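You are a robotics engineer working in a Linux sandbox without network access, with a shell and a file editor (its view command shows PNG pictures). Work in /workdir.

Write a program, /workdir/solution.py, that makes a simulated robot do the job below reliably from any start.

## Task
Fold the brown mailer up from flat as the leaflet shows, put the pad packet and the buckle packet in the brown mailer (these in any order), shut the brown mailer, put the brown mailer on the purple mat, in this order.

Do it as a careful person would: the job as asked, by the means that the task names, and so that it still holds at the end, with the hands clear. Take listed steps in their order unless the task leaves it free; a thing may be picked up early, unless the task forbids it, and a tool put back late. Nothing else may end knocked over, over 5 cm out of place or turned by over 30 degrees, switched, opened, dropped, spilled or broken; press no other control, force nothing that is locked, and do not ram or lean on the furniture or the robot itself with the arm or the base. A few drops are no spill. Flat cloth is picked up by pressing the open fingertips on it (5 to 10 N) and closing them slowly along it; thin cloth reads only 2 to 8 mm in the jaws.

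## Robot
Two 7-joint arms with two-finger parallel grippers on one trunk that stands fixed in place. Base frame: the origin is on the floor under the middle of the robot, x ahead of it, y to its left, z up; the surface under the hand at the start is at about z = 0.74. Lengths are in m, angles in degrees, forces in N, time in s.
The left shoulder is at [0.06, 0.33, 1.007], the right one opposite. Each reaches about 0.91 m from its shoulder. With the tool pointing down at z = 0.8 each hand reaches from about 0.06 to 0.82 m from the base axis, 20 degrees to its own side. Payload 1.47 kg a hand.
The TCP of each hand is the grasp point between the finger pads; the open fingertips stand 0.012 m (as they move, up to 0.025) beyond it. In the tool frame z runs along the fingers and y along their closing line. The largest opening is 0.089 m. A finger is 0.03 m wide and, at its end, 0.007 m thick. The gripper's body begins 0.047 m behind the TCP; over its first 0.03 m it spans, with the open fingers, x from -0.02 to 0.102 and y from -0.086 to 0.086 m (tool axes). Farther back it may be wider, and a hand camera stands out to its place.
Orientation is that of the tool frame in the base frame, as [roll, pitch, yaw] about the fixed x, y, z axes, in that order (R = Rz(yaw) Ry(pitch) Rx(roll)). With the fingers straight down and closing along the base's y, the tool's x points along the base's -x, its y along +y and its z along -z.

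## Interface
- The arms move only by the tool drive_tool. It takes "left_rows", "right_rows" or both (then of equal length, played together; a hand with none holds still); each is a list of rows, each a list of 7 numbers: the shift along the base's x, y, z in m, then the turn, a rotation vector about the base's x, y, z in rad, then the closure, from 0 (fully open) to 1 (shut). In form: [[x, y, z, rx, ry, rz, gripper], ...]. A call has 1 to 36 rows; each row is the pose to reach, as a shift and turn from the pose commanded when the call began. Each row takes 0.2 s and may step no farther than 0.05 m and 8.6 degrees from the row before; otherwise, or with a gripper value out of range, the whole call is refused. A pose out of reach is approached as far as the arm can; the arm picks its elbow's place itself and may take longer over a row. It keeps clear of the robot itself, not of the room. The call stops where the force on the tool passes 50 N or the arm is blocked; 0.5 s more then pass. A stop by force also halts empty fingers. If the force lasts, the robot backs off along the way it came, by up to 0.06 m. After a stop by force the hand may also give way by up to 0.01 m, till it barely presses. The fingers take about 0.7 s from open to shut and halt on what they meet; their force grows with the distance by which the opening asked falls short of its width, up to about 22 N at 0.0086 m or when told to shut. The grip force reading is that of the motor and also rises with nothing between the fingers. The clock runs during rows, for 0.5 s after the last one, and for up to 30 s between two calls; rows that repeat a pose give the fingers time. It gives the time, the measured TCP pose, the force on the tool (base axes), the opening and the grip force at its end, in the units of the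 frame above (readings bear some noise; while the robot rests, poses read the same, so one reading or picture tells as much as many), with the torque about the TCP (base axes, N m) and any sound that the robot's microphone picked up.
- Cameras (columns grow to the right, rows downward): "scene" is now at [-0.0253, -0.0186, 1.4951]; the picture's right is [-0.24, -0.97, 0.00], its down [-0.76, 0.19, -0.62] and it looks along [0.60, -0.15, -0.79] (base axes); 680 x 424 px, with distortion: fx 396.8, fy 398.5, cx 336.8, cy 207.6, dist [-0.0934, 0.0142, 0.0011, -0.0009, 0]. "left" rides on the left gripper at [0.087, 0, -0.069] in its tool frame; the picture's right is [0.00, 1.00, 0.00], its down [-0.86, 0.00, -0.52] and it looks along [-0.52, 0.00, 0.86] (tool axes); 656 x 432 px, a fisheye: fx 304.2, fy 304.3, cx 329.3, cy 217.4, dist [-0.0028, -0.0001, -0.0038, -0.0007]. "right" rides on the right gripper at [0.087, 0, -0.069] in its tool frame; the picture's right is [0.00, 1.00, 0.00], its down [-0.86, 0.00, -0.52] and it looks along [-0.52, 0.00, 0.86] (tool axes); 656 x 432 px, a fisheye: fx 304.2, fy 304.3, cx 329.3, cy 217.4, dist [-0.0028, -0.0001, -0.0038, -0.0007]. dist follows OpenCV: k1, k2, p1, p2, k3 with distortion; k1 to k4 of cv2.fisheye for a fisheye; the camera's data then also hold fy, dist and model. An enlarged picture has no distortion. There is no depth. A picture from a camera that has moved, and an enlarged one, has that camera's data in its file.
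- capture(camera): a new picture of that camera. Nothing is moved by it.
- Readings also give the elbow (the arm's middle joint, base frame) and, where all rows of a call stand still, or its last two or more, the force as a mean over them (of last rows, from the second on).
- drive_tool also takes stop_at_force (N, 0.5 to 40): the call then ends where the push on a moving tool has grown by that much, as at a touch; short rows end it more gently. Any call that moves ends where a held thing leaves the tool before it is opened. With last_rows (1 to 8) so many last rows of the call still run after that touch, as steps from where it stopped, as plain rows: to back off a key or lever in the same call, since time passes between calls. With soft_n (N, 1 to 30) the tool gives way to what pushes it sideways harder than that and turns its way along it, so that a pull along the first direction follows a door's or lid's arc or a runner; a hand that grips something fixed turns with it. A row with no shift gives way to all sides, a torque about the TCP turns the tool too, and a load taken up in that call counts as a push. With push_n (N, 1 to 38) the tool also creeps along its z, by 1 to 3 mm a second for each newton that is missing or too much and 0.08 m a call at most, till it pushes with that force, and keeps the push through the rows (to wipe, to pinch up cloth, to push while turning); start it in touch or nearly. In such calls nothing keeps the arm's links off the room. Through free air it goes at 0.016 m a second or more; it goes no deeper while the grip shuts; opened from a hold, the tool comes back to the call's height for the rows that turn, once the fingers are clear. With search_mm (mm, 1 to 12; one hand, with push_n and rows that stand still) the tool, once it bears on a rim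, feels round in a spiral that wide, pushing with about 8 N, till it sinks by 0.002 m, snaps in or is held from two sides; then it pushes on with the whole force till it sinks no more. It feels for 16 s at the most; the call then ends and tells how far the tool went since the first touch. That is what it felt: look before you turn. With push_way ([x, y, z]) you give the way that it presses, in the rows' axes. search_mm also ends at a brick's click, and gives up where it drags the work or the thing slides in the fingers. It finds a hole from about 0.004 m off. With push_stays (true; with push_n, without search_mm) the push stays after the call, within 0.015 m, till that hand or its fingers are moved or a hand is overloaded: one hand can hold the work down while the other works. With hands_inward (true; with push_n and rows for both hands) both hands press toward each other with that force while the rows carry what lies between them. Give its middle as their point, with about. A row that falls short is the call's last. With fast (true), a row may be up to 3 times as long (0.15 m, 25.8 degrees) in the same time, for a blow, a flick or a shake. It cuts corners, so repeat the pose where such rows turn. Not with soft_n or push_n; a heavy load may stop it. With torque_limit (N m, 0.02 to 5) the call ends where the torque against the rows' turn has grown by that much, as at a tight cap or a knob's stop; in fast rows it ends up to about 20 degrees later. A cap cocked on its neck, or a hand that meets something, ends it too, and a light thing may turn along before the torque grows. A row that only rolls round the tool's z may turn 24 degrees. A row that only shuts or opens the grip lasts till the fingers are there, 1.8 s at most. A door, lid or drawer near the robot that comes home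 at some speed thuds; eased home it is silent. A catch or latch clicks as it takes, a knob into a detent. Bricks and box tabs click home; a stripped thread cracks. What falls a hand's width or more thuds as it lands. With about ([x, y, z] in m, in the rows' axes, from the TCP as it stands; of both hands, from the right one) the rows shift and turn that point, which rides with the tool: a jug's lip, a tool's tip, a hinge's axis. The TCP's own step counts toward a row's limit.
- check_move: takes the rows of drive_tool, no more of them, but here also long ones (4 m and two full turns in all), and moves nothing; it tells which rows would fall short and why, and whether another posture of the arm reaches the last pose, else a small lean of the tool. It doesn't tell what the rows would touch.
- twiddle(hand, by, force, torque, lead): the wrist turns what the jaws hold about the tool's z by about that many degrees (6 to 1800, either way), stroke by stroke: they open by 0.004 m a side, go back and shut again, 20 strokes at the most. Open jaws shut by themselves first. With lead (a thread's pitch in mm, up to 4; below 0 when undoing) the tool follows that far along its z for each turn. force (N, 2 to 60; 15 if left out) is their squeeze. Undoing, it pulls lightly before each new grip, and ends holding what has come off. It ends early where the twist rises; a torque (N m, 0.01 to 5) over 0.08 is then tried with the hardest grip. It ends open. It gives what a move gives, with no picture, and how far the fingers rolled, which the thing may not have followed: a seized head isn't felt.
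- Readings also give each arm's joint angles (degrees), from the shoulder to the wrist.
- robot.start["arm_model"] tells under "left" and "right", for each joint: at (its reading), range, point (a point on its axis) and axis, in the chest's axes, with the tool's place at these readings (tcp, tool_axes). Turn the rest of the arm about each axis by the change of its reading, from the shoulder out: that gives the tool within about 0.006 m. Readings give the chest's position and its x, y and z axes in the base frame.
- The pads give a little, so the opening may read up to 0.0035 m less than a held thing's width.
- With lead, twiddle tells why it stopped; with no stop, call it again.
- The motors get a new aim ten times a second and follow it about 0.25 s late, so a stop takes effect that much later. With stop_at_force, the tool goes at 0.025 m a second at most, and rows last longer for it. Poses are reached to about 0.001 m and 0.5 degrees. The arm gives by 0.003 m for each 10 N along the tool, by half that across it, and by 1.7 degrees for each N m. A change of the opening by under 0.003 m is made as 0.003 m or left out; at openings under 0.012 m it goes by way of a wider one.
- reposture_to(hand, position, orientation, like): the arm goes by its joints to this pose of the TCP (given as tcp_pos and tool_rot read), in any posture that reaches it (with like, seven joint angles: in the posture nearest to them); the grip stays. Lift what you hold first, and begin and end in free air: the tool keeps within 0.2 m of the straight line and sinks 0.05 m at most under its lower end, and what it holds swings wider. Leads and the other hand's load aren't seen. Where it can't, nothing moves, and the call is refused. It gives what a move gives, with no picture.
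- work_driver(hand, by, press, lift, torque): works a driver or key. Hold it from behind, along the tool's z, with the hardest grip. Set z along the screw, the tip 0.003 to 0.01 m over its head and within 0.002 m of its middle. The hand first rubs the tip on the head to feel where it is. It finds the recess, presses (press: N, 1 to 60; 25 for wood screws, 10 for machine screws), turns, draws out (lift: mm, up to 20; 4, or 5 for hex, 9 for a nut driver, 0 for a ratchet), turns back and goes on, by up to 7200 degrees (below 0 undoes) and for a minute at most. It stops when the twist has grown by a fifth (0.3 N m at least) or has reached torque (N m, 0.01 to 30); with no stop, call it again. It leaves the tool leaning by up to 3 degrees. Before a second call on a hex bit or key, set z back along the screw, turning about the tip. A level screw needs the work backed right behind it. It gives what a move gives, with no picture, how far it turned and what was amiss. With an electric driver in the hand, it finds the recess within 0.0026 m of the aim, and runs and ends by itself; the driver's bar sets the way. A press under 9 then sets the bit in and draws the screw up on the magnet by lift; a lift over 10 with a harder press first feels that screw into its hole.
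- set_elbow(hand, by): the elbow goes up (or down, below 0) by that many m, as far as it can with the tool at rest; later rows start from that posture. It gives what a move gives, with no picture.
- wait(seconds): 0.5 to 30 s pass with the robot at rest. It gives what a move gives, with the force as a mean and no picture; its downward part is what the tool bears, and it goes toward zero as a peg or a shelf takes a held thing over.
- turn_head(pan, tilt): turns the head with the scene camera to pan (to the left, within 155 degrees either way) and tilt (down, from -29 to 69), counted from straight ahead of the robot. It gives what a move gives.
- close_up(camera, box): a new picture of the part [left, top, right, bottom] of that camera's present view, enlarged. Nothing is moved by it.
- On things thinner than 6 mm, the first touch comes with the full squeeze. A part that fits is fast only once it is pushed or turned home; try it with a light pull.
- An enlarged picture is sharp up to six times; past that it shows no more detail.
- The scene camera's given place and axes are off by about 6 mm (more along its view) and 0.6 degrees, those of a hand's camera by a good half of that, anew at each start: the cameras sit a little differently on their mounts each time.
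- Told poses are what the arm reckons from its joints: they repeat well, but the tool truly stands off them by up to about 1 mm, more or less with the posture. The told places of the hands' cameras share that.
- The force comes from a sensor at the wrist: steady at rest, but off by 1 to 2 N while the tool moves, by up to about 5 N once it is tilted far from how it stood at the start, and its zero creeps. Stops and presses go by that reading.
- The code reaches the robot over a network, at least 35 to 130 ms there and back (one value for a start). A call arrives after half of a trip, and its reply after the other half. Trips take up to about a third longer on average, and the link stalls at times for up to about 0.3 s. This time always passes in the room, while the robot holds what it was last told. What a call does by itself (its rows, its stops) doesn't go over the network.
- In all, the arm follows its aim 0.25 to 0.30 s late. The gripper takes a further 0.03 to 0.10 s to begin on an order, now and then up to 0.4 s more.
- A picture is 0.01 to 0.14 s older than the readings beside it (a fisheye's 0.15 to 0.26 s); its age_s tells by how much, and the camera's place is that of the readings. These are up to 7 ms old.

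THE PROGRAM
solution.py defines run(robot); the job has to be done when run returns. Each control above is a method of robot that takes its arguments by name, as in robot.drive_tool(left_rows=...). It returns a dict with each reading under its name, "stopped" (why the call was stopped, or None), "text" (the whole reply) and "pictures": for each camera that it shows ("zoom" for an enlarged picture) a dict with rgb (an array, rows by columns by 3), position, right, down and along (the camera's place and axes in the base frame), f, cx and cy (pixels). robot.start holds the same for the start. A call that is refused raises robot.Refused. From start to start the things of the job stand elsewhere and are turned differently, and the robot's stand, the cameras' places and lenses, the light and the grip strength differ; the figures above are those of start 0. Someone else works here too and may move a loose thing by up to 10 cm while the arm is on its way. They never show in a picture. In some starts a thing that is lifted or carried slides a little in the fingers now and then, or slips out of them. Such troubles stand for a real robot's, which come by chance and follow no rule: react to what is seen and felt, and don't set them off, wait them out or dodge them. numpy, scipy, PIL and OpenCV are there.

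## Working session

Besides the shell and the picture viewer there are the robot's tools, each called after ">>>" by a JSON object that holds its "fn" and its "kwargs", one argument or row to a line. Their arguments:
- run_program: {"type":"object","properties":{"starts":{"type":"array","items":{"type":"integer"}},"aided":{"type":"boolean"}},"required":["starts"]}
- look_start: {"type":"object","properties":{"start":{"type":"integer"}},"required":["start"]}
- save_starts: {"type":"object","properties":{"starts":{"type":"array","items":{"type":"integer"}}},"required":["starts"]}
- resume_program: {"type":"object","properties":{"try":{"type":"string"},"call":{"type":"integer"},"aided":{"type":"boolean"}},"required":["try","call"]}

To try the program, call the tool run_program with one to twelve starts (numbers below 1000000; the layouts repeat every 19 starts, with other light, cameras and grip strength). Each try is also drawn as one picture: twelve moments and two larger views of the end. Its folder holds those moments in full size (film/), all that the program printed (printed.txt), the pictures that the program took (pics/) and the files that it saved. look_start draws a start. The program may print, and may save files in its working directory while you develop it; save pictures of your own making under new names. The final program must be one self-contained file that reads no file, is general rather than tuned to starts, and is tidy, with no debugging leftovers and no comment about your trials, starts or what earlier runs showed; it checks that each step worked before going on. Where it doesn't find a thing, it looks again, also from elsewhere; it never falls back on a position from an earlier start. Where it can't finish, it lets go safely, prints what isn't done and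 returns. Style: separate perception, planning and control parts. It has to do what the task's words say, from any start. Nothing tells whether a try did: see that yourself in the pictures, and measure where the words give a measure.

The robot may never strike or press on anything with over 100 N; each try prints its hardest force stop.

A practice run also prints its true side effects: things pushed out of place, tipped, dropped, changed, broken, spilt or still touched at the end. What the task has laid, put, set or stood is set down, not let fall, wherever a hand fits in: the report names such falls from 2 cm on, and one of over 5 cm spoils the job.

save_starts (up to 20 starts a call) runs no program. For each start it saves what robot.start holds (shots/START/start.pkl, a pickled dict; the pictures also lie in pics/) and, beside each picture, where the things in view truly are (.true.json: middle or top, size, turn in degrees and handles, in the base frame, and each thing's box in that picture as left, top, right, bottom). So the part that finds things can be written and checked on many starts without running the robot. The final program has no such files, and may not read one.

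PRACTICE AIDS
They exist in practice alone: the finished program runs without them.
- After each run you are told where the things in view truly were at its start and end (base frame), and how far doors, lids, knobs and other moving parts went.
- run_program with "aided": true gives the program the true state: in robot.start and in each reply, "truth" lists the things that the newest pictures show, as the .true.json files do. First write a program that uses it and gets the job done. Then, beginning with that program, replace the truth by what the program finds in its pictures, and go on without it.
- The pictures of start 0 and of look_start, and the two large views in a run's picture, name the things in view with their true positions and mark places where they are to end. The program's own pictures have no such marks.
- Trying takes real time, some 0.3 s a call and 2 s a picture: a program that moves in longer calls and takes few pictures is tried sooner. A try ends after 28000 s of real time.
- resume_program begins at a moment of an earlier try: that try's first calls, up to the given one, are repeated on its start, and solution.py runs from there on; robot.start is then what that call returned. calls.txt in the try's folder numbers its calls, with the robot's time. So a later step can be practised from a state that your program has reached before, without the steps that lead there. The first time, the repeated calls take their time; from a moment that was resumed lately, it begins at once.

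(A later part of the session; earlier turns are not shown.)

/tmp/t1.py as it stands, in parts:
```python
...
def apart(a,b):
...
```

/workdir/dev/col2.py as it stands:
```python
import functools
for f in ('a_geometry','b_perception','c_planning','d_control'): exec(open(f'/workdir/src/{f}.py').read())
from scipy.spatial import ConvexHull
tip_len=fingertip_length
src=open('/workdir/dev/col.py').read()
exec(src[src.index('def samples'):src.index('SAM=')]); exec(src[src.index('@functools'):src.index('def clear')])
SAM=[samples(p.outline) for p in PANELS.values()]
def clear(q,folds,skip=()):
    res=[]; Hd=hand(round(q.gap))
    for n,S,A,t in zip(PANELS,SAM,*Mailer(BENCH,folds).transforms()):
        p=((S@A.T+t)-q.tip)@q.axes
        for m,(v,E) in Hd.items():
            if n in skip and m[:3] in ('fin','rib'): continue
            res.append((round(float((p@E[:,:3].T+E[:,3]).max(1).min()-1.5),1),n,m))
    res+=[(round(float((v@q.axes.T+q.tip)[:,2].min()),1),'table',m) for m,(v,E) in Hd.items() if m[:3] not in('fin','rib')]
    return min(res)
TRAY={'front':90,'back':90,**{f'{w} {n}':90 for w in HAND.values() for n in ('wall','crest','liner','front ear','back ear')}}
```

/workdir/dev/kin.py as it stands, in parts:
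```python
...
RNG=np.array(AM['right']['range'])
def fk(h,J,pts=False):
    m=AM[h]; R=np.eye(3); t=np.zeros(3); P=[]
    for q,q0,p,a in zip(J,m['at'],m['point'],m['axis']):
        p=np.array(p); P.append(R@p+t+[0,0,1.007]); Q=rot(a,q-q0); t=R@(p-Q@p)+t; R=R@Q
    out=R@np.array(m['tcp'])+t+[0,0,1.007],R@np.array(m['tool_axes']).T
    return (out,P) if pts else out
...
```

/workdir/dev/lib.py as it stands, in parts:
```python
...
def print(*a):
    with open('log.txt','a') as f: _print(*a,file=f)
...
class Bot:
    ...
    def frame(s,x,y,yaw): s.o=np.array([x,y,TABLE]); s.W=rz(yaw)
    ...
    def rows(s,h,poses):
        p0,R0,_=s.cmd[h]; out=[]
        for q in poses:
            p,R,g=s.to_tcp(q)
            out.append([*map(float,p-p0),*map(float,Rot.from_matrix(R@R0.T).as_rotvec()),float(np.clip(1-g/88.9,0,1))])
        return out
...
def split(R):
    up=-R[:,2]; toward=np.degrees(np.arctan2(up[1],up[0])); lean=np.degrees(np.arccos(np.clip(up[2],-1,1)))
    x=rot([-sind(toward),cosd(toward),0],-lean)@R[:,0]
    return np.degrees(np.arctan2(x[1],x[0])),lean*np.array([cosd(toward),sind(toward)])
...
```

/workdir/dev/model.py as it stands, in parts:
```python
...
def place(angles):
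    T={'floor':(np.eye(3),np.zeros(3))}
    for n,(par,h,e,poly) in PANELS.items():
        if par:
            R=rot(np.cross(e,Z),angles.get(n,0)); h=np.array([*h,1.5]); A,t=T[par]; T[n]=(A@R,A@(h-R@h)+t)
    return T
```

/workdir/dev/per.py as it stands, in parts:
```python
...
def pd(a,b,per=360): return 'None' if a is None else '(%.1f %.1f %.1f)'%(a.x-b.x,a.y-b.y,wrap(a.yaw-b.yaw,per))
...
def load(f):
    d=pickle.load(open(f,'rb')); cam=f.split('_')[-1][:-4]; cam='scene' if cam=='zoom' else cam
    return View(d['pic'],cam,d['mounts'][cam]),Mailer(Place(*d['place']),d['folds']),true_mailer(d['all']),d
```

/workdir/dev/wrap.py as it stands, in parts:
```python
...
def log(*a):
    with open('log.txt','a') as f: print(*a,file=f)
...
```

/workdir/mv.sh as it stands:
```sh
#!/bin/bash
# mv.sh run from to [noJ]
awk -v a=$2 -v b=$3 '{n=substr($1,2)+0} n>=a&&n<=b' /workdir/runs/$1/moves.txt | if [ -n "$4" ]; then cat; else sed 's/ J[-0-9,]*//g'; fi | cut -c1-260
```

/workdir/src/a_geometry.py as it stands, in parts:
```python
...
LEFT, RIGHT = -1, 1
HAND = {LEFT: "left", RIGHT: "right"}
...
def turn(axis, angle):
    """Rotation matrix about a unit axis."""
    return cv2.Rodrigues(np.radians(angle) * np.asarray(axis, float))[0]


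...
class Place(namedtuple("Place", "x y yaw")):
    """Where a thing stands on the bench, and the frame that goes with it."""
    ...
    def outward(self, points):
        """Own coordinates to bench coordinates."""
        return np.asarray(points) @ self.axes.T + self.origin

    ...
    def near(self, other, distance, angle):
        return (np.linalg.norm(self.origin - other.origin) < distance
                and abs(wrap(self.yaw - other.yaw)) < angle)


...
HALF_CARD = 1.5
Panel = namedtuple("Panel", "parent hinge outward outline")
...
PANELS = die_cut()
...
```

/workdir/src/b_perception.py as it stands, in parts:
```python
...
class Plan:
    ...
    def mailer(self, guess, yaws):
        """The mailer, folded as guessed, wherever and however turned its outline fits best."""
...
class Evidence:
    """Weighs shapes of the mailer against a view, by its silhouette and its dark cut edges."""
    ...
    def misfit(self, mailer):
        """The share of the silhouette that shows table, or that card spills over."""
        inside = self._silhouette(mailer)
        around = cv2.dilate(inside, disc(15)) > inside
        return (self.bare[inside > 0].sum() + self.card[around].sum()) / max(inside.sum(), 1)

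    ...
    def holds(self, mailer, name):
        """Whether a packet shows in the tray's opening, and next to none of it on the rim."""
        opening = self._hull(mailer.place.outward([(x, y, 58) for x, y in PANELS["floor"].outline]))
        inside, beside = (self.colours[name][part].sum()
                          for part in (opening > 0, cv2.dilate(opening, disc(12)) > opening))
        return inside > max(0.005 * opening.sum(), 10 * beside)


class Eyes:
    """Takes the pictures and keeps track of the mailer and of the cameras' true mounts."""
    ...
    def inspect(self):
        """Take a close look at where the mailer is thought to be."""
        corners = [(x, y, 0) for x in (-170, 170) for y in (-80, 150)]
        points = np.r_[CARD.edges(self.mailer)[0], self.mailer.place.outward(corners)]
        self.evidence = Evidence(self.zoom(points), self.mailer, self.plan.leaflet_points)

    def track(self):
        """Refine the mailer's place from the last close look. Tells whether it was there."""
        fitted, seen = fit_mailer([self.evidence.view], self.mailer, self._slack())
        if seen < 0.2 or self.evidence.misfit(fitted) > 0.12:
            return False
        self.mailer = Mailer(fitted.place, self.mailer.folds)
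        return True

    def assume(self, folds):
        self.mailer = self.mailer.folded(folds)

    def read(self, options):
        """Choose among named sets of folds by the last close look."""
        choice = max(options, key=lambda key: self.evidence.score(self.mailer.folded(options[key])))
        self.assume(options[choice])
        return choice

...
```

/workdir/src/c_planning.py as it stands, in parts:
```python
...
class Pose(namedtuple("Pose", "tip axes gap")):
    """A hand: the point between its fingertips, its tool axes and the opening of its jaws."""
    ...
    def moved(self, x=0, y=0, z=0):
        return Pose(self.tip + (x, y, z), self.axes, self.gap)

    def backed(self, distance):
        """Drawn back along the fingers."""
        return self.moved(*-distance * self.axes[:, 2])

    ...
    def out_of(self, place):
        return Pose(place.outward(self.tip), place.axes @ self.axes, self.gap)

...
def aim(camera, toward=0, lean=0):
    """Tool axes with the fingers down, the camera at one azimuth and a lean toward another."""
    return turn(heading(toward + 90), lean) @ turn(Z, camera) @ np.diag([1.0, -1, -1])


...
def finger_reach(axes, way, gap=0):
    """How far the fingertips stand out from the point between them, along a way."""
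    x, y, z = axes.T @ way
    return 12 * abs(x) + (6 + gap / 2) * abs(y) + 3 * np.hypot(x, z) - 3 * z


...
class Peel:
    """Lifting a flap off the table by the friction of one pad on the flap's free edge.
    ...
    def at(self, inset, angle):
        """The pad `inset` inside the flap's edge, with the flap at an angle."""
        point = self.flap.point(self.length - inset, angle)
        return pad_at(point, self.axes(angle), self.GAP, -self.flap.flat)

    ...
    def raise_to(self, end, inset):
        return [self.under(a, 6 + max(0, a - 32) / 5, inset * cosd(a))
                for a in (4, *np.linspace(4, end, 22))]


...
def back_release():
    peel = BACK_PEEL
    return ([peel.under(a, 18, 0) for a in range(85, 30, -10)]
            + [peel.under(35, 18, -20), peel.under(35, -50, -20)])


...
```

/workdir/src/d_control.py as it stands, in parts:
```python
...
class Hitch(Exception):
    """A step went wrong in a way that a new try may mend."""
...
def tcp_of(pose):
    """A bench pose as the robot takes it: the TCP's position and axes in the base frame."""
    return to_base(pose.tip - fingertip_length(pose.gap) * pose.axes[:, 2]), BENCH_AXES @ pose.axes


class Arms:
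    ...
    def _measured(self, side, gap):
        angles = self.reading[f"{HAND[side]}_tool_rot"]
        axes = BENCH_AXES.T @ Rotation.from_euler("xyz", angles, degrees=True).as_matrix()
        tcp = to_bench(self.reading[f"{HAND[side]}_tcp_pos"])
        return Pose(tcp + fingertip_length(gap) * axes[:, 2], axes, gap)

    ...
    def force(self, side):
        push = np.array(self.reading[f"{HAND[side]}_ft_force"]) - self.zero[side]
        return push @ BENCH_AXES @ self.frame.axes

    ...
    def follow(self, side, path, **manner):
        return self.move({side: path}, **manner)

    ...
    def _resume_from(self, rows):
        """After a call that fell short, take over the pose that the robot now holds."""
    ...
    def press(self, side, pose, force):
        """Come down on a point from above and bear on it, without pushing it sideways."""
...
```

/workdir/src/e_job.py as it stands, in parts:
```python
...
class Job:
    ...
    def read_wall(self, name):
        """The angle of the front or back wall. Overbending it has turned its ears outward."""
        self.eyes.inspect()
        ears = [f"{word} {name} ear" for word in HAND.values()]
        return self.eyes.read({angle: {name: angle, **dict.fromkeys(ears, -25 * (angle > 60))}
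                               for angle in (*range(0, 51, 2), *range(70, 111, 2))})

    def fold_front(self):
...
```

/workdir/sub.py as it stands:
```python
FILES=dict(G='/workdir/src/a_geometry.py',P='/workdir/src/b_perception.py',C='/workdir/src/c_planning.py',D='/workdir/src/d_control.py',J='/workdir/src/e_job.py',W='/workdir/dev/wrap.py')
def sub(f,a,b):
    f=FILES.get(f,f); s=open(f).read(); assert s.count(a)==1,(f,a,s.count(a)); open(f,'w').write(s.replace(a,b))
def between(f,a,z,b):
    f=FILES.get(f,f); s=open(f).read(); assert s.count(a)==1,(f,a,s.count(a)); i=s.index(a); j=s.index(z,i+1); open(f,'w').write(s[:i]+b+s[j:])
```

```bash
cd /workdir && cat dev/kin.py | cut -c1-220; cat > /tmp/t2.py <<'EOF'
exec(open('/tmp/t1.py').read().split("F={")[0])
F={'front':90,'left front ear':-28,'right front ear':-28}
res=[]
for x in (25,35):
 for y in (-8,-14,-20):
  for cam in (-100,-90,-80,-65,-50):
   for tow in (180,195,210):
    for lean in (25,35):
     h=Pose((x,y,3),aim(cam,tow,lean)); h=h.moved(z=finger_reach(h.axes,-Z))
     res.append((min(clear(h,{**F,'back':b,'lid':l},skip=('floor',)) for b,l in ((0,0),(90,10))),x,y,cam,tow,lean))
for r in sorted(res)[::-1][:14]: print(r)
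EOF
python3 /tmp/t2.py
```

```text
exec(open('/workdir/dev/col.py').read())
import pickle
from scipy.optimize import least_squares
AM=pickle.load(open('/workdir/shots/10/start.pkl','rb'))['arm_model']
RNG=np.array(AM['right']['range'])
def fk(h,J,pts=False):
    m=AM[h]; R=np.eye(3); t=np.zeros(3); P=[]
    for q,q0,p,a in zip(J,m['at'],m['point'],m['axis']):
        p=np.array(p); P.append(R@p+t+[0,0,1.007]); Q=rot(a,q-q0); t=R@(p-Q@p)+t; R=R@Q
    out=R@np.array(m['tcp'])+t+[0,0,1.007],R@np.array(m['tool_axes']).T
    return (out,P) if pts else out
class FB:
    o=np.array([.475,.04,.74]); W=rz(-90)
    to_tcp=Bot.to_tcp; from_tcp=Bot.from_tcp
fb=FB()
def ik(h,q,J0,w=1e-3):
    p,R,_=fb.to_tcp(q); J0=np.array(J0,float)
    def f(J):
        a,B=fk(h,J); return np.r_[(a-p)*1000,np.degrees(Rot.from_matrix(B@R.T).as_rotvec()),w*(J-J0)]
    r=least_squares(f,np.clip(J0,RNG[:,0]+.1,RNG[:,1]-.1),bounds=RNG.T); return r.x,np.linalg.norm(r.fun[:6])
def swivel(h,J):
    _,P=fk(h,J,True); S,E,W=P[0],P[3],P[4]; u=(W-S)/np.linalg.norm(W-S); up=Z-u*(u@Z); up/=np.linalg.norm(up); out=np.cross(u,up)*SIDE[h]
    return np.degrees(np.arctan2((E-S)@out,(E-S)@up))
def iks(h,q,J0,sw):
    p,R,_=fb.to_tcp(q); J0=np.array(J0,float)
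    def f(J):
        a,B=fk(h,J); return np.r_[(a-p)*1000,np.degrees(Rot.from_matrix(B@R.T).as_rotvec()),.3*(swivel(h,J)-sw)]
    r=least_squares(f,np.clip(J0,RNG[:,0]+.1,RNG[:,1]-.1),bounds=RNG.T); return r.x,np.linalg.norm(r.fun[:6])
def jpath(h,A,B,n=8,g=0):
    for t in np.linspace(0,1,n+1):
        q=fb.from_tcp(*fk(h,np.array(A)+(np.array(B)-np.array(A))*t),g); print('  ',q.p.round(),split(q.R)[0].round(),split(q.R)[1].round())
((9.7, 'lid', 'plug'), 35, -8, -100, 210, 25)
((9.7, 'lid', 'plug'), 25, -8, -100, 210, 25)
((7.6, 'front', 'shell'), 35, -14, -100, 195, 35)
((7.6, 'front', 'shell'), 25, -14, -100, 195, 35)
((6.9, 'front', 'link-1'), 35, -20, -100, 195, 25)
((6.9, 'front', 'link-1'), 25, -20, -100, 195, 25)
((6.8, 'front', 'link-1'), 35, -14, -100, 210, 25)
((6.7, 'front', 'link-1'), 25, -14, -100, 210, 25)
((5.7, 'lid', 'plug'), 35, -14, -90, 195, 25)
((5.7, 'lid', 'plug'), 25, -14, -90, 195, 25)
((5.5, 'lid', 'plug'), 35, -8, -100, 195, 35)
((5.5, 'lid', 'plug'), 25, -8, -100, 195, 35)
((5.3, 'front', 'shell'), 25, -8, -90, 210, 25)
((5.2, 'front', 'shell'), 35, -8, -90, 210, 25)
```

```bash
cd /workdir && sed -n 80,150p src/b_perception.py; sed -n '/^class Eyes/,$p' src/b_perception.py
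```

```text
class CardModel:
    """Points along the panels' edges, and the means to draw and to see through the card."""

    def __init__(self, spacing=5):
        self.outlines = [np.array(panel.outline, float) for panel in PANELS.values()]
        self.labels = np.full((600, 600), -1, np.int16)
        for index, outline in enumerate(self.outlines):
            cv2.fillPoly(self.labels, [np.int32(np.round(outline + 300))], index)
        rows = []
        for index, outline in enumerate(self.outlines):
            sense = np.sign(cv2.contourArea(np.float32(outline), oriented=True))
            for start, end in zip(outline, np.roll(outline, -1, axis=0)):
                count = max(1, round(np.linalg.norm(end - start) / spacing))
                along = unit(end - start)
                for share in (np.arange(count) + 0.5) / count:
                    rows.append([index, *(start + share * (end - start)), HALF_CARD, *along, 0,
                                 sense * along[1], -sense * along[0], 0])
        rows = np.array(rows)
        self.panel = rows[:, 0].astype(int)
        self.point, self.along, self.outward = rows[:, 1:4], rows[:, 4:7], rows[:, 7:]
        names = list(PANELS)
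        parent = np.array([names.index(p.parent) if p.parent else -2 for p in PANELS.values()])
        beside = self.label_at(self.point + 2 * self.outward)
        self.is_cut = (beside < 0) | ((parent[self.panel] != beside)
                                      & (parent[beside] != self.panel))

    def label_at(self, points):
        cells = np.clip(np.round(points[..., :2] + 300), 0, 599).astype(int)
        return self.labels[cells[..., 1], cells[..., 0]]

    def edges(self, mailer):
        """Edge points on the bench with their tangents, outward ways and panel normals."""
        axes, shift = (part[self.panel] for part in mailer.transforms())
        point, along, outward = (np.einsum("nij,nj->ni", axes, vectors)
                                 for vectors in (self.point, self.along, self.outward))
        return point + shift, along, outward, axes[:, :, 2]

    def silhouette(self, mailer, project, shape):
        mask = np.zeros(shape, np.uint8)
        for outline, axes, shift in zip(self.outlines, *mailer.transforms()):
            flat = np.c_[outline, np.zeros(len(outline))]
            faces = project(np.array([flat, flat + 2 * HALF_CARD * Z]) @ axes.T + shift)
            faces = np.int32(np.round(faces * 16))
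            following = np.roll(faces, -1, axis=1)
            rims = np.stack([faces[0], following[0], following[1], faces[1]], 1)
            for polygon in (*faces, *rims):
                cv2.fillPoly(mask, [polygon], 1, shift=4)
        return mask

    def hidden(self, mailer, points, eye):
        """Which points have some panel between themselves and the eye."""
        covered = np.zeros(len(points), bool)
        for index, (axes, shift) in enumerate(zip(*mailer.transforms())):
            start, ray = (points - shift) @ axes, unit(eye - points) @ axes
            reach = (HALF_CARD - start[:, 2]) / (ray[:, 2] + 1e-9)
            covered |= (reach > 1) & (self.label_at(start + reach[:, None] * ray) == index)
        return covered


CARD = CardModel()


class Plan:
    """The bench seen from above, sorted by colour into table, card, mat and other things."""

    CELL, LOW, HIGH = 2, np.array([-760, 120]), np.array([760, 1100])

    def __init__(self, view):
        self.view = view
        x, y = np.meshgrid(*(np.arange(a, b, self.CELL) for a, b in zip(self.LOW, self.HIGH)))
        self.points = np.stack([x, y, np.zeros_like(x)], -1).astype(float)
class Eyes:
    """Takes the pictures and keeps track of the mailer and of the cameras' true mounts."""

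    HEAD_POSES = ((0, 52), (20, 58), (-20, 58), (0, 44))

    def __init__(self, robot):
        self.robot = robot
        self.mounts = {camera: np.zeros(6) for camera in MOUNT_SPREAD}
        self.mailer = Mailer(USUAL_PLACE, dict.fromkeys(list(PANELS)[1:], 0))
        self.plan = self.evidence = None

    def view(self, camera):
        picture = self.robot.capture(camera=camera)["pictures"][camera]
        return View(picture, camera, self.mounts[camera])

    def zoom(self, points, margin=45):
        """An enlarged scene view of the points."""
        scene = self.plan.view
        pixels = scene.project(np.concatenate([points + margin * way for way in (X, -X, Y, -Y)]))
        size = np.array(scene.rgb.shape[1::-1])
        half = size / 2 * min(1, (np.ptp(pixels, axis=0) / size).max())
        middle = np.clip((pixels.min(0) + pixels.max(0)) / 2, half, size - half)
        box = np.r_[middle - half, middle + half].round().astype(int).tolist()
        picture = self.robot.close_up(camera="scene", box=box)["pictures"]["zoom"]
        return View(picture, "scene", self.mounts["scene"])

    def survey(self):
        self.plan = Plan(self.view("scene"))
        return self.plan

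    def search(self, finder):
        """Apply a finder to the bench's plan, turning the head until it gives something."""
        found = finder(self.survey())
        if found is None:
            for pan, tilt in self.HEAD_POSES[1:]:
                self.robot.turn_head(pan=pan, tilt=tilt)
                found = finder(self.survey())
                if found is not None:
                    break
            self.face_bench()
            self.survey()
        return found

    def face_bench(self):
        pan, tilt = self.HEAD_POSES[0]
        self.robot.turn_head(pan=pan, tilt=tilt)

    def _slack(self):
        return {name: 1 if abs(angle) < 5 else 15 if "ear" in name else 4
                for name, angle in self.mailer.folds.items()}

    def find_mailer(self, plan):
        """Look for the mailer all over the bench. Gives its place, or None.

        Once its lid is down it looks the same from behind, so it is then taken not to have turned.
        """
        most = 78 if self.mailer.folds.get("lid", 0) > 20 else 180
        rough = plan.mailer(self.mailer, wrap(self.mailer.place.yaw + np.arange(-most, most, 6)))
        rough = plan.mailer(rough, rough.place.yaw + np.arange(-8, 9, 2))
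        fitted, _ = fit_mailer([plan.view], rough, self._slack(), reaches=(5, 3))
        if Evidence(plan.view, fitted).misfit(fitted) > 0.3:
            return None
        self.mailer = Mailer(fitted.place, self.mailer.folds)
        return fitted.place

    def find_packet(self, plan, name):
        """A packet's place, or None."""
        near = plan.packets().get(name)
        if near is None:
            return None
        place, clarity = fit_packet(self.zoom(near[None], margin=90), name, near)
        return place if clarity > CLEAR_EDGES - 0.1 else None

    def inspect(self):
        """Take a close look at where the mailer is thought to be."""
        corners = [(x, y, 0) for x in (-170, 170) for y in (-80, 150)]
        points = np.r_[CARD.edges(self.mailer)[0], self.mailer.place.outward(corners)]
        self.evidence = Evidence(self.zoom(points), self.mailer, self.plan.leaflet_points)

    def track(self):
        """Refine the mailer's place from the last close look. Tells whether it was there."""
        fitted, seen = fit_mailer([self.evidence.view], self.mailer, self._slack())
        if seen < 0.2 or self.evidence.misfit(fitted) > 0.12:
            return False
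        self.mailer = Mailer(fitted.place, self.mailer.folds)
        return True

    def assume(self, folds):
        self.mailer = self.mailer.folded(folds)

    def read(self, options):
        """Choose among named sets of folds by the last close look."""
        choice = max(options, key=lambda key: self.evidence.score(self.mailer.folded(options[key])))
        self.assume(options[choice])
        return choice

    def read_fold(self, name, low, high, step):
        return self.read({angle: {name: angle} for angle in range(low, high + 1, step)})

    def read_lid(self, camera):
        """The lid's angle, from the mailer's outline in a side view."""
        look = Evidence(self.view(camera), self.mailer)
        options = [{"lid": lid, "tuck": tuck} for tuck, lowest in ((88, 90), (50, 81))
                   for lid in range(lowest, 20, -3)]
        self.assume(max(options, key=lambda folds: look.overlap(self.mailer.folded(folds))))
        return self.mailer.folds["lid"]

    def calibrate(self, hand_views):
        """Find how the cameras truly sit, from their views of the flat blank."""
        self.inspect()
        mounts = dict(self.mounts)
        fitted, seen = fit_mailer([self.evidence.view, *hand_views], self.mailer, {}, mounts,
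                                  reaches=(30, 16, 8, 4, 3))
        if seen > 0.4:
            self.mailer, self.mounts = fitted, mounts
        return seen > 0.4
```

```bash
cd /workdir && ./ed <<'EOF'
sub('G','''"floor": Panel(None, None, None, both''','''"floor": Panel(None, (0, 51.5), -Y, both''')
sub('G','''    """The panels of the flat blank. Each hangs on its parent by a crease through `hinge`."""
''','''    """The panels of the flat blank. Each hangs on its parent by a crease through `hinge`.

    The floor hinges on the table: a lid that is only partly up outweighs it and tips it.
    """
''')
sub('G','''        frames = {"floor": (self.place.axes, self.place.origin)}
        for name, panel in PANELS.items():
            if panel.parent:
                fold = turn((panel.outward[1], -panel.outward[0], 0), self.folds.get(name, 0))
                hinge = np.array([*panel.hinge, HALF_CARD])
                axes, shift = frames[panel.parent]
                frames[name] = axes @ fold, axes @ (hinge - fold @ hinge) + shift
        return tuple(np.array(part) for part in zip(*frames.values()))
''','''        frames = {}
        for name, panel in PANELS.items():
            fold = turn((panel.outward[1], -panel.outward[0], 0), self.folds.get(name, 0))
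            hinge = np.array([*panel.hinge, HALF_CARD])
            axes, shift = frames.get(panel.parent) or (self.place.axes, self.place.origin)
            frames[name] = axes @ fold, axes @ (hinge - fold @ hinge) + shift
        return tuple(np.array(part) for part in zip(*frames.values()))
''')
sub('P','''                for name, angle in self.mailer.folds.items()}
''','''                for name, angle in self.mailer.folds.items() if name != "floor"}
''')
EOF
cat dev/per.py | head -30; sed -n '/^class Evidence/,/^def /p' src/b_perception.py
```

```text
import pickle,json,glob,time,sys
for f in ('a_geometry','b_perception'): exec(open(f'/workdir/src/{f}.py').read())
np.set_printoptions(precision=1,suppress=True,linewidth=200)
def tplace(t):
    p=to_bench(t.get('centre',t.get('top'))); return Place(p[0],p[1],wrap(t['yaw']+90))
def pd(a,b,per=360): return 'None' if a is None else '(%.1f %.1f %.1f)'%(a.x-b.x,a.y-b.y,wrap(a.yaw-b.yaw,per))
def overlay(view,m,im=None,col=(255,255,0)):
    im=view.rgb.copy() if im is None else im
    p=CARD.edges(m)[0]; vis=~CARD.hidden(m,p,view.eye)
    for u,v in view.project(p[vis]):
        if 0<=u<im.shape[1]-1 and 0<=v<im.shape[0]-1: im[int(round(v)),int(round(u))]=col; im[int(round(v)),int(round(u))-1]=col
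    return im
def show(ims,cols=3,scale=1,fn='/workdir/pics/t.png'):
    ims=[cv2.resize(np.uint8(np.clip(i,0,255)),None,fx=scale,fy=scale,interpolation=cv2.INTER_AREA) for i in ims]
    ims=[np.dstack([i]*3) if i.ndim==2 else i for i in ims]
    h=max(i.shape[0] for i in ims); w=max(i.shape[1] for i in ims); W=np.zeros((h*((len(ims)+cols-1)//cols),w*cols,3),np.uint8)
    for j,i in enumerate(ims): W[j//cols*h:j//cols*h+i.shape[0],j%cols*w:j%cols*w+i.shape[1]]=i
    cv2.imwrite(fn,W[:,:,::-1])
def shot(k):
    s=pickle.load(open(f'/workdir/shots/{k}/start.pkl','rb')); T={}
    for f in glob.glob(f'/workdir/shots/{k}/pics/*.true.json'): T.update({t['name']:t for t in json.load(open(f))['things']})
    return s,T
_w=open('/workdir/dev/wrap.py').read(); exec(_w[_w.index('TN={'):_w.index('class Spy')])
def load(f):
    d=pickle.load(open(f,'rb')); cam=f.split('_')[-1][:-4]; cam='scene' if cam=='zoom' else cam
    return View(d['pic'],cam,d['mounts'][cam]),Mailer(Place(*d['place']),d['folds']),true_mailer(d['all']),d
class Evidence:
    """Weighs shapes of the mailer against a view, by its silhouette and its dark cut edges."""

    def __init__(self, view, mailer, leaflet=()):
        self.view = view
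        inside = self._silhouette(mailer)
        around = (cv2.dilate(inside, disc(45)) > inside) & (view.rgb.max(-1) > 70)
        table = around & (view.warmth <= np.median(view.warmth[around]))
        warmth, green = (tint - np.median(tint[table]) for tint in (view.warmth, view.green))
        self.colours = {name: ndimage.binary_opening(mask, disc(2))
                        for name, mask in packet_colours(warmth, green).items()}
        self.card = warmth > CARD_WARMTH - 0.15
        self.bare = (warmth < 0.15) & ~ndimage.binary_dilation(self.colours["pad"], disc(8))
        light = cv2.GaussianBlur(np.log(view.rgb.astype(np.float32).mean(-1) + 4), (0, 0), 0.7)
        self.paper = (self._hull(leaflet) > 0) & (warmth < CARD_WARMTH - 0.25)
        self.paper &= light > np.median(light[table])
        dark = cv2.morphologyEx(light, cv2.MORPH_BLACKHAT, disc(4))
        self.dashes = cv2.GaussianBlur(np.minimum(dark, 0.5), (0, 0), 1.5)

    def _silhouette(self, mailer):
        return CARD.silhouette(mailer, self.view.project, self.view.warmth.shape)

    def _hull(self, points):
        mask = np.zeros(self.view.warmth.shape, np.uint8)
        if len(points):
            cv2.fillConvexPoly(mask, cv2.convexHull(np.int32(self.view.project(points))), 1)
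        return mask

    def misfit(self, mailer):
        """The share of the silhouette that shows table, or that card spills over."""
        inside = self._silhouette(mailer)
        around = cv2.dilate(inside, disc(15)) > inside
        return (self.bare[inside > 0].sum() + self.card[around].sum()) / max(inside.sum(), 1)

    def overlap(self, mailer):
        """The card in the silhouette less all else in it, in pixels."""
        return (2 * self.card[self._silhouette(mailer) > 0].astype(int) - 1).sum()

    def score(self, mailer):
        inside = self._silhouette(mailer) > 0
        point, along, outward, _ = CARD.edges(mailer)
        facing = CARD.is_cut & ((outward * unit(self.view.eye - point)).sum(1) > 0.3)
        facing[facing] = ~CARD.hidden(mailer, (point + 2 * outward)[facing], self.view.eye)
        dashes = np.mean([sample(self.dashes, self.view.project((point + k * along)[facing]))
                          for k in (-1.7, 0, 1.7)], 0)
        covered = int(self.card[inside].sum()) - int((self.bare | self.paper)[inside].sum())
        return covered / 400 + (dashes - 0.08).sum()

    def holds(self, mailer, name):
        """Whether a packet shows in the tray's opening, and next to none of it on the rim."""
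        opening = self._hull(mailer.place.outward([(x, y, 58) for x, y in PANELS["floor"].outline]))
        inside, beside = (self.colours[name][part].sum()
                          for part in (opening > 0, cv2.dilate(opening, disc(12)) > opening))
        return inside > max(0.005 * opening.sum(), 10 * beside)


class Eyes:
    """Takes the pictures and keeps track of the mailer and of the cameras' true mounts."""

    HEAD_POSES = ((0, 52), (20, 58), (-20, 58), (0, 44))

    def __init__(self, robot):
        self.robot = robot
        self.mounts = {camera: np.zeros(6) for camera in MOUNT_SPREAD}
        self.mailer = Mailer(USUAL_PLACE, dict.fromkeys(list(PANELS)[1:], 0))
        self.plan = self.evidence = None

    def view(self, camera):
        picture = self.robot.capture(camera=camera)["pictures"][camera]
        return View(picture, camera, self.mounts[camera])

    def zoom(self, points, margin=45):
        """An enlarged scene view of the points."""
        scene = self.plan.view
        pixels = scene.project(np.concatenate([points + margin * way for way in (X, -X, Y, -Y)]))
        size = np.array(scene.rgb.shape[1::-1])
        half = size / 2 * min(1, (np.ptp(pixels, axis=0) / size).max())
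        middle = np.clip((pixels.min(0) + pixels.max(0)) / 2, half, size - half)
        box = np.r_[middle - half, middle + half].round().astype(int).tolist()
        picture = self.robot.close_up(camera="scene", box=box)["pictures"]["zoom"]
        return View(picture, "scene", self.mounts["scene"])

    def survey(self):
        self.plan = Plan(self.view("scene"))
        return self.plan

    def search(self, finder):
        """Apply a finder to the bench's plan, turning the head until it gives something."""
        found = finder(self.survey())
        if found is None:
            for pan, tilt in self.HEAD_POSES[1:]:
                self.robot.turn_head(pan=pan, tilt=tilt)
                found = finder(self.survey())
                if found is not None:
                    break
            self.face_bench()
            self.survey()
        return found

    def face_bench(self):
        pan, tilt = self.HEAD_POSES[0]
        self.robot.turn_head(pan=pan, tilt=tilt)

    def _slack(self):
        return {name: 1 if abs(angle) < 5 else 15 if "ear" in name else 4
                for name, angle in self.mailer.folds.items() if name != "floor"}

    def find_mailer(self, plan):
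        """Look for the mailer all over the bench. Gives its place, or None.

        Once its lid is down it looks the same from behind, so it is then taken not to have turned.
        """
        most = 78 if self.mailer.folds.get("lid", 0) > 20 else 180
        rough = plan.mailer(self.mailer, wrap(self.mailer.place.yaw + np.arange(-most, most, 6)))
        rough = plan.mailer(rough, rough.place.yaw + np.arange(-8, 9, 2))
        fitted, _ = fit_mailer([plan.view], rough, self._slack(), reaches=(5, 3))
        if Evidence(plan.view, fitted).misfit(fitted) > 0.3:
            return None
        self.mailer = Mailer(fitted.place, self.mailer.folds)
        return fitted.place

    def find_packet(self, plan, name):
        """A packet's place, or None."""
        near = plan.packets().get(name)
        if near is None:
            return None
        place, clarity = fit_packet(self.zoom(near[None], margin=90), name, near)
        return place if clarity > CLEAR_EDGES - 0.1 else None

    def inspect(self):
        """Take a close look at where the mailer is thought to be."""
        corners = [(x, y, 0) for x in (-170, 170) for y in (-80, 150)]
        points = np.r_[CARD.edges(self.mailer)[0], self.mailer.place.outward(corners)]
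        self.evidence = Evidence(self.zoom(points), self.mailer, self.plan.leaflet_points)

    def track(self):
        """Refine the mailer's place from the last close look. Tells whether it was there."""
        fitted, seen = fit_mailer([self.evidence.view], self.mailer, self._slack())
        if seen < 0.2 or self.evidence.misfit(fitted) > 0.12:
            return False
        self.mailer = Mailer(fitted.place, self.mailer.folds)
        return True

    def assume(self, folds):
        self.mailer = self.mailer.folded(folds)

    def read(self, options):
        """Choose among named sets of folds by the last close look."""
        choice = max(options, key=lambda key: self.evidence.score(self.mailer.folded(options[key])))
        self.assume(options[choice])
        return choice

    def read_fold(self, name, low, high, step):
        return self.read({angle: {name: angle} for angle in range(low, high + 1, step)})

    def read_lid(self, camera):
        """The lid's angle, from the mailer's outline in a side view."""
        look = Evidence(self.view(camera), self.mailer)
        options = [{"lid": lid, "tuck": tuck} for tuck, lowest in ((88, 90), (50, 81))
                   for lid in range(lowest, 20, -3)]
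        self.assume(max(options, key=lambda folds: look.overlap(self.mailer.folded(folds))))
        return self.mailer.folds["lid"]

    def calibrate(self, hand_views):
        """Find how the cameras truly sit, from their views of the flat blank."""
        self.inspect()
        mounts = dict(self.mounts)
        fitted, seen = fit_mailer([self.evidence.view, *hand_views], self.mailer, {}, mounts,
                                  reaches=(30, 16, 8, 4, 3))
        if seen > 0.4:
            self.mailer, self.mounts = fitted, mounts
        return seen > 0.4
```

```bash
cd /workdir && cat > /tmp/t3.py <<'EOF'
exec(open('/workdir/dev/per.py').read())
import re
def opts():
    o={(a,0):{'back':a,'floor':0,**{f'{w} back ear':-25*(a>60) for w in HAND.values()}} for a in (*range(0,51,2),*range(70,111,2))}
    o.update({(a,1):{'back':a,'floor':a,**{f'{w} back ear':0 for w in HAND.values()}} for a in range(10,40,4)})
    return o
for s in (89,84,77,79,76):
  for l in open(f'/workdir/runs/071_start{s}/log.txt'):
    m=re.match(r"  #(\d+) read (\d+) {'back': (\d+), 'LBE",l)
    if not m: continue
    v,M,T,d=load(f'/workdir/runs/071_start{s}/%03d_zoom.pkl'%int(m[1]))
    E=Eyes(None); E.mailer=M; E.evidence=Evidence(v,M); t0=time.time()
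    a=E.read(opts()); ok=E.track(); b=E.read(opts())
    print(s,m[1],'true',m[3],'tilt',d['all']['brown mailer']['tilt'],'old',m[2],a,ok,b,pd(E.mailer.place,T.place),'%.3f %.1fs'%(E.evidence.misfit(E.mailer),time.time()-t0))
EOF
python3 /tmp/t3.py; cat > /tmp/t4.py <<'EOF'
exec(open('/workdir/dev/kin.py').read())
G={}; exec(open('/workdir/dev/col2.py').read(),G)
def ik2(h,pose,J0,w=1e-3):
    p,R=G['tcp_of'](pose); J0=np.array(J0,float)
    def f(J):
        a,B=fk(h,J); return np.r_[(a-p)*1000,np.degrees(Rot.from_matrix(B@R.T).as_rotvec()),w*(J-J0)]
    r=least_squares(f,np.clip(J0,RNG[:,0]+.1,RNG[:,1]-.1),bounds=RNG.T); return r.x.round(),round(np.linalg.norm(r.fun[:6]),1)
if __name__=='__main__':
 for pl in ((0,395,0),(-45,395,0),(0,470,0)):
  for x,y,c,t,l in ((-10,-8,-80,180,35),(30,-13,-95,195,30),(30,-14,-100,195,35),(30,-14,-90,195,25)):
    print(pl,x,c,t,l,*ik2('left',G['Pose']((x,y,3),G['aim'](c,t,l)).out_of(G['Place'](*pl)),(-50,73,70,134,-80,29,-98)))
EOF
python3 /tmp/t4.py
```

```text
89 107 true 0 tilt 0 old 0 (0, 0) True (0, 0) (-0.3 -0.7 -0.1) 0.004 0.5s
89 134 true 0 tilt 0 old 0 (0, 0) True (0, 0) (-0.3 -0.3 0.1) 0.005 0.5s
89 178 true 31 tilt 0 old 20 (20, 0) True (30, 0) (-0.5 -0.5 -0.1) 0.004 0.5s
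89 179 true 31 tilt 0 old 20 (20, 0) True (30, 0) (-0.5 -0.6 -0.1) 0.004 0.5s
89 205 true 20 tilt 20 old 0 (18, 1) True (18, 1) (-0.5 -1.0 -0.0) 0.010 0.5s
84 112 true 0 tilt 0 old 2 (2, 0) True (0, 0) (-0.1 -0.7 0.3) 0.005 0.5s
84 142 true 36 tilt 0 old 28 (30, 0) True (36, 0) (-0.4 -0.4 0.2) 0.006 0.6s
84 161 true 83 tilt 0 old 84 (84, 0) True (84, 0) (-0.3 -0.7 0.1) 0.016 0.5s
77 90 true 0 tilt 0 old 0 (0, 0) True (0, 0) (-0.3 -0.8 -0.2) 0.007 0.5s
77 123 true 7 tilt 6 old 0 (0, 0) True (0, 0) (-0.6 5.0 -0.1) 0.028 0.5s
77 166 true 87 tilt 0 old 100 (100, 0) True (96, 0) (-0.5 -1.7 -0.5) 0.023 0.5s
79 90 true 0 tilt 0 old 0 (0, 0) True (0, 0) (0.5 -0.3 -0.0) 0.007 0.4s
79 116 true 2 tilt 1 old 0 (0, 0) True (0, 0) (0.8 0.1 -0.0) 0.007 0.5s
79 157 true 89 tilt 0 old 92 (92, 0) True (90, 0) (0.2 -1.5 -0.3) 0.013 0.5s
76 121 true 0 tilt 0 old 0 (0, 0) True (0, 0) (0.2 -0.9 -0.3) 0.004 0.5s
76 161 true 90 tilt 0 old 92 (92, 0) True (92, 0) (0.2 -0.9 -0.2) 0.010 0.5sTraceback (most recent call last):
  File "/tmp/t4.py", line 1, in <module>
    exec(open('/workdir/dev/kin.py').read())
    ~~~~^^^^^^^^^^^^^^^^^^^^^^^^^^^^^^^^^^^^
  File "<string>", line 1, in <module>
  File "<string>", line 2, in <module>
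  File "<string>", line 3, in <module>
IndexError: list index out of range
```

```bash
cd /workdir && cat > dev/kin2.py <<'EOF'
exec(open('/workdir/dev/col2.py').read())
import pickle
from scipy.optimize import least_squares
AM=pickle.load(open('/workdir/shots/10/start.pkl','rb'))['arm_model']; RNG=np.array(AM['right']['range'])
def fk(h,J):
    m=AM[h]; R=np.eye(3); t=np.zeros(3)
    for q,q0,p,a in zip(J,m['at'],m['point'],m['axis']):
        p=np.array(p); Q=turn(np.array(a),q-q0); t=R@(p-Q@p)+t; R=R@Q
    return R@np.array(m['tcp'])+t+[0,0,1.007],R@np.array(m['tool_axes']).T
def ik(h,pose,J0,w=1e-3):
    p,R=tcp_of(pose); J0=np.array(J0,float)
    def f(J):
        a,B=fk(h,J); return np.r_[(a-p)*1000,np.degrees(Rotation.from_matrix(B@R.T).as_rotvec()),w*(J-J0)]
    r=least_squares(f,np.clip(J0,RNG[:,0]+.1,RNG[:,1]-.1),bounds=RNG.T); return r.x.round(),round(np.linalg.norm(r.fun[:6]),1)
EOF
cat > /tmp/t4.py <<'EOF'
exec(open('/workdir/dev/kin2.py').read())
for pl in ((0,395,0),(-45,395,0),(0,470,0)):
  for x,y,c,t,l in ((-10,-8,-80,180,35),(30,-13,-95,195,30),(30,-14,-100,195,35),(30,-14,-90,195,25)):
    print(pl,x,c,t,l,*ik('left',Pose((x,y,3),aim(c,t,l)).out_of(Place(*pl)),(-50,73,70,134,-80,29,-98)))
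exec(open('/tmp/t1.py').read().split("F={")[0].split('\n',1)[1])
peel=Peel((101, 51.5), Y, 143, camera=-19.5, bites=[(20, 6.5)],crack=44, push=4.2, give=3)
path=[peel.at(4,a) for a in (0,20,44)]+peel.raise_to(95,4)[6::3]
for c,t,l in ((-95,195,30),(-90,195,25)):
    h=Pose((30,-14,6),aim(c,t,l)); print([apart(h,q) for q in path[3:]], np.linalg.norm(h.backed(270).tip-path[-1].backed(270).tip))
EOF
python3 /tmp/t4.py
```

```text
(0, 395, 0) -10 -80 180 35 [-51.  70.  69. 140. -87.  27. -89.] 0.0
(0, 395, 0) 30 -95 195 30 [ -41.   68.   72.  138. -103.   35.  -82.] 0.0
(0, 395, 0) 30 -100 195 35 [ -44.   73.   71.  139. -111.   33.  -85.] 0.0
(0, 395, 0) 30 -90 195 25 [-37.  64.  73. 136. -95.  37. -79.] 0.0
(-45, 395, 0) -10 -80 180 35 [-61.  69.  69. 144. -83.  27. -98.] 0.0
(-45, 395, 0) 30 -95 195 30 [ -50.   66.   72.  143. -102.   32.  -87.] 0.0
(-45, 395, 0) 30 -100 195 35 [ -54.   71.   70.  144. -109.   30.  -91.] 0.0
(-45, 395, 0) 30 -90 195 25 [-47.  63.  74. 142. -94.  35. -84.] 0.0
(0, 470, 0) -10 -80 180 35 [ -48.   75.   70.  128.  -76.   32. -102.] 0.0
(0, 470, 0) 30 -95 195 30 [-38.  69.  70. 127. -91.  32. -96.] 0.0
(0, 470, 0) 30 -100 195 35 [-40.  72.  68. 128. -98.  28. -99.] 0.0
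(0, 470, 0) 30 -90 195 25 [-35.  66.  71. 125. -86.  37. -93.] 0.0
[(68.8, 'link1', 'plug'), (67.4, 'rib1', 'plug'), (59.1, 'fing1', 'plug'), (59.5, 'shell', 'fing1'), (41.7, 'shell', 'fing1'), (42.1, 'shell', 'fing1')] 336.73003496221116
[(63.8, 'link1', 'plug'), (62.0, 'fing1', 'plug'), (57.1, 'plug', 'fing1'), (50.4, 'fing1', 'shell'), (35.7, 'shell', 'fing1'), (38.1, 'shell', 'fing1')] 313.2671694397493
```

```bash
cd /workdir && ./ed <<'EOF'
between('J','    def read_wall(self, name):','    def fold_front(self):','''    def read_wall(self, name):
        """The front or back wall's angle, read a second time once the mailer has been tracked."""
        eyes, shapes = self.eyes, wall_shapes(name)
        eyes.inspect()
        eyes.read(shapes)
        eyes.track()
        self.arms.frame = eyes.mailer.place
        return eyes.read(shapes)

''')
sub('J','''        if not eyes.mailer.place.near(self.work_place, 35, 8):
            self.tow(self.work_place)''','''        if angle >= 0 and not arms.frame.near(self.work_place, 35, 8):
            self.tow(self.work_place)''')
sub('J','''            came_up = arms.force(RIGHT)[1] > 1
            arms.follow(RIGHT, back_release())
            if not came_up:
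                raise Hitch("the back wall did not come up")
            eyes.assume({"back": 39})
''','''            arms.follow(RIGHT, back_release())
            if self.read_wall("back") < 25:
                raise Hitch("the back wall did not come up")
''')
sub('J','''        arms.press(LEFT, spot, force)
        self.holds[LEFT] = spot
''','''        arms.press(LEFT, spot, force)
        self.holds[LEFT] = spot
        self.eyes.assume({"floor": 0})
''')
sub('C','BACK_HOLD = Pose((-10, -8, 3), aim(-80, 180, 35))','BACK_HOLD = Pose((30, -13, 3), aim(-95, 195, 30))  # in line with the push on the wing')
sub('C','Peel((95, 51.5), Y, 145.1,','Peel((101, 51.5), Y, 143,')
sub('C','''def roll_folds(side, shape):''','''def wall_shapes(name):
    """The folds that go with each angle of the front or back wall, below 0 for a tipped floor.

    Overbending a wall has turned its ears outward.
    """
    ears = [f"{word} {name} ear" for word in HAND.values()]
    tipped = range(-38, -5, 4) if name == "back" else ()
    return {a: {name: abs(a), "floor": max(-a, 0), **dict.fromkeys(ears, -25 * (a > 60))}
            for a in (*tipped, *range(0, 51, 2), *range(70, 111, 2))}


def roll_folds(side, shape):''')
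sub('D','''                for side in paths})
            why = self.reading["stopped"]''','''                for side in rows[0]})
            why = self.reading["stopped"]''')
sub('D','''            self._resume_from(rows[:done])
''','''            resting = {side: self.aims[side] for side in HAND if side not in rows[0]}
            self._resume_from(rows[:done], resting)
''')
sub('D','''                rows = rows[done - 1:]
''','''                rows = [{**resting, **row} for row in rows[done - 1:]]
''')
sub('D','''    def _resume_from(self, rows):
        """After a call that fell short, take over the pose that the robot now holds."""
''','''    def _resume_from(self, rows, resting):
        """After a call that fell short, take over the poses that the robot now holds."""
        if "now the measured one" in self.reading["text"]:
            self.aims.update({side: self._measured(side, resting[side].gap) for side in resting})
''')
EOF
grep -rhoE "\[.stopped[^]]*\]" runs/06[5-9]*/log.txt runs/07*/log.txt | sed 's/row [0-9]*//; s/[0-9.]* N//' | sort | uniq -c | sort -rn | head; grep -rh "commanded pose" runs/071_start78/calls.txt | head -2 | cut -c1-400; grep -n "def between" -A8 sub.py
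```

```text
     11 ['stopped in  (left hand): the held thing left the tool; the commanded pose is now the measured one']
      4 ['stopped in  (right hand): the held thing left the tool; the commanded pose is now the measured one']
      4 ['stopped in  (right hand): the force on the tool passed its limit at  (the readings are from after the stop); the commanded pose is now the measured one']
      4 ['stopped in  (left hand): the force on the tool passed its limit at  (the readings are from after the stop); the commanded pose is now the measured one']
      4 ["stopped in  (left hand): the force on the tool changed by as much as was asked; the commanded pose now lies on the row's line, as far along as the tool got"]
4:def between(f,a,z,b):
5-    f=FILES.get(f,f); s=open(f).read(); assert s.count(a)==1,(f,a,s.count(a)); i=s.index(a); j=s.index(z,i+1); open(f,'w').write(s[:i]+b+s[j:])
```

```bash
cd /workdir && ./mv.sh 071_start77 149 150 | cut -c1-100; ./mv.sh 071_start77 401 423 | grep -v "_wait_at\|repose\|let_go" | cut -c1-170;  grep -E "read|lid" runs/071_start77/log.txt | tail -14 | cut -c1-100; ./mv.sh 071_start78 309 313 | cut -c1-170
```

```text
#149 lift<fold_back l -6.6,-3.5,102.1 g0.0 F-0.5,-0.7,0.2 | 
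#150 fold_back l -168.1,-0.8,104.5 g69.6 F0.1,-0.3,0.0 | 
#407 lower_lid<shut r 93.7,-0.0,53.0 g21.2 F0.5,0.5,10.1 | 
#409 lower_lid<shut l -40.4,44.1,220.6 g47.2 F-0.2,0.7,0.1 | 
#410 lower_lid<shut l -39.3,-13.9,92.0 g45.2 F0.0,-1.1,2.9 | lid=49 tuck=113
#411 lower_lid<shut l -39.1,-22.5,83.7 g52.8 F-4.4,4.2,14.8 | lid=60 tuck=103
#412 lower_lid<shut l -169.7,-32.0,175.7 g49.6 F-1.0,0.3,-0.4 | fron=89 back=91 lid=31 tuck=72 box -7.0,461.3,5.1 pad -33.0,462.0,95.0 z11 t0 buc 33.0,468.0,96.0 z11 t0
#420 shut r 159.7,29.8,34.6 g0.0 F0.0,1.0,1.3 | 
  #260 read 94 {'back': 84}
  #260 read 92 {'fron': 91}
  #261 read sprung {'LW': 51, 'LC': 47, 'LL': 64}
  #274 read rolled {'LW': 90, 'LC': 81, 'LL': 99}
  #285 read rolled {'LW': 90, 'LC': 94, 'LL': 85}
  #297 read rolled {'RW': 90, 'RC': 81, 'RL': 98}
  #309 read rolled {'RW': 90, 'RC': 87, 'RL': 92}
  #374 read 96 {'tuck': 72}
  #382 read 92 {'RWg': 94}
  #400 read 92 {'LWg': 94}
#400 t=813 real=1717 shut the lid
  #421 lid 33 30.9
  #423 HITCH the lid is not shut
  #442 lid 90 91.3
#309 pack l -265.6,-24.8,30.2 g46.7 F-0.5,0.1,-1.1 |  pad -268.0,437.0,129.0 z30 t3
#310 pack l -25.9,0.1,74.9 g46.7 F-0.5,0.0,-0.6 |  pad -27.0,463.0,91.0 z74 t7
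#311 set_down<pack l -25.1,4.2,15.7 g46.7 F-0.7,0.2,0.3 |  box 0.1,462.8,0.0 pad -26.0,467.0,91.0 z15 t7
#312 set_down<pack l -15.4,-15.2,96.5 g55.0 F-0.5,-0.3,-0.2 | 
#313 pack l -169.5,-25.3,120.0 g55.0 F-0.1,-0.8,0.0 | 
```

```bash
cd /workdir && ./mv.sh 071_start77 274 309 | grep -v "_wait_at\|repose\|let_go" | cut -c1-130; grep -c . runs/071_start77/calls.txt; for s in 76 77 78 79 80 81 82 83 84 85 87; do echo $s $(grep -i "click" runs/071_start$s/calls.txt runs/071_start$s/log.txt | cut -c1-60 | head -5); done; head -3 runs/071_start77/calls.txt | cut -c1-200
```

```text
#276 lock_side l -80.8,-20.0,109.7 g0.0 F-0.2,0.0,-0.2 | 
#277 press<lock_side l -80.0,-20.3,60.2 g0.0 F-0.8,-1.1,6.5 | 
#278 press<lock_side l -79.4,-20.2,58.2 g0.0 F-0.9,-1.2,13.0 | LC=94 LL=85
#279 press<lock_side l -79.4,-20.3,57.7 g0.0 F-1.5,-1.0,17.7 | 
#280 wait<lock_side  | 
#286 lock_side r 84.0,-19.9,20.1 g9.2 F2.5,-1.7,12.1 | 
#287 lock_side r 84.0,-19.9,20.1 g9.2 F1.3,-2.9,18.0 | 
#288 lock_side r 84.0,-19.9,20.0 g9.2 F2.3,-2.5,22.7 | 
#289 lock_side r 84.2,-19.8,19.8 g9.2 F0.6,-1.9,27.5 | RC=72 RL=109
#290 lock_side r 84.2,-19.9,19.3 g9.2 F1.6,-1.9,30.9 | RC=75 RL=106
#291 lock_side r 84.2,-19.7,17.8 g9.2 F0.6,-1.1,32.2 | RC=79 RL=102
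#292 lock_side r 84.0,-19.8,15.1 g9.2 F0.1,-1.3,32.4 | RC=81 RL=99
#299 lock_side r 81.6,-20.6,109.8 g0.0 F0.4,-0.6,0.1 | 
#300 press<lock_side r 79.5,-19.9,60.5 g0.0 F1.1,-2.4,8.8 |  box -4.8,464.3,1.8
#301 press<lock_side r 78.8,-19.9,60.1 g0.0 F0.7,-1.9,16.6 | RC=84 RL=96
#302 press<lock_side r 78.7,-19.9,59.8 g0.0 F2.3,-1.6,21.1 | RC=87 RL=92
#303 press<lock_side r 79.1,-19.9,59.9 g0.0 F0.1,-0.4,18.4 | 
#304 wait<lock_side  | 
460
76 runs/071_start76/log.txt: #255 ['lock_side'] ['heard: click runs/071_start76/log.txt: #276 ['lock_side'] ['heard: click
77 runs/071_start77/log.txt: #269 ['lock_side'] ['heard: click runs/071_start77/log.txt: #292 ['lock_side'] ['heard: click
78 runs/071_start78/log.txt: #227 ['lock_side'] ['heard: click runs/071_start78/log.txt: #249 ['lock_side'] ['heard: click
79 runs/071_start79/log.txt: #262 ['lock_side'] ['heard: click runs/071_start79/log.txt: #284 ['lock_side'] ['heard: click
80 runs/071_start80/log.txt: #235 ['lock_side'] ['heard: click runs/071_start80/log.txt: #258 ['lock_side'] ['heard: click
81 runs/071_start81/log.txt: #240 ['lock_side'] ['heard: click runs/071_start81/log.txt: #263 ['lock_side'] ['heard: click
82 runs/071_start82/log.txt: #232 ['lock_side'] ['heard: click runs/071_start82/log.txt: #254 ['lock_side'] ['heard: click
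83 runs/071_start83/log.txt: #263 ['lock_side'] ['heard: click runs/071_start83/log.txt: #284 ['lock_side'] ['heard: click
84 runs/071_start84/log.txt: #263 ['lock_side'] ['heard: click runs/071_start84/log.txt: #285 ['lock_side'] ['heard: click
85 runs/071_start85/log.txt: #223 ['lock_side'] ['heard: click runs/071_start85/log.txt: #246 ['lock_side'] ['heard: click
87 runs/071_start87/log.txt: #235 ['lock_side'] ['heard: click runs/071_start87/log.txt: #258 ['lock_side'] ['heard: click
1 5.4 s reposture_to
2 10.6 s reposture_to
3 11.9 s turn_head
```

```bash
cd /workdir; ./mk "truth=False,tries=4,stop='fold the right ears in'"; cat > dev/bp2.sh <<'EOF'
#!/bin/bash
for d in /workdir/runs/$1*; do echo "== $(basename $d)"; grep -E "(crack|raise_flap)<fold_back" $d/moves.txt | sed 's/ J[-0-9,]*//g; s/<fold_back r//; s/ g[56][0-9.]*//; s/^#[0-9]* //; s/crack //; s/raise_flap [^ ]*/R/; s/back=/b/; s/lid=/l/' | tail -n +2 | awk '{$1=($1=="R"?"R":""); print}' | tr '\n' ';' | sed 's/ |//g; s/  */ /g' | cut -c1-900; echo; grep -E "HITCH|read .*'back'.*LBE|stopped|GIVE|File" $d/log.txt | sed "s/'LBE.*//" | tr '\n' ' ' | cut -c1-400; echo; done
EOF
chmod +x dev/bp2.sh
```

```text
(no output)
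```

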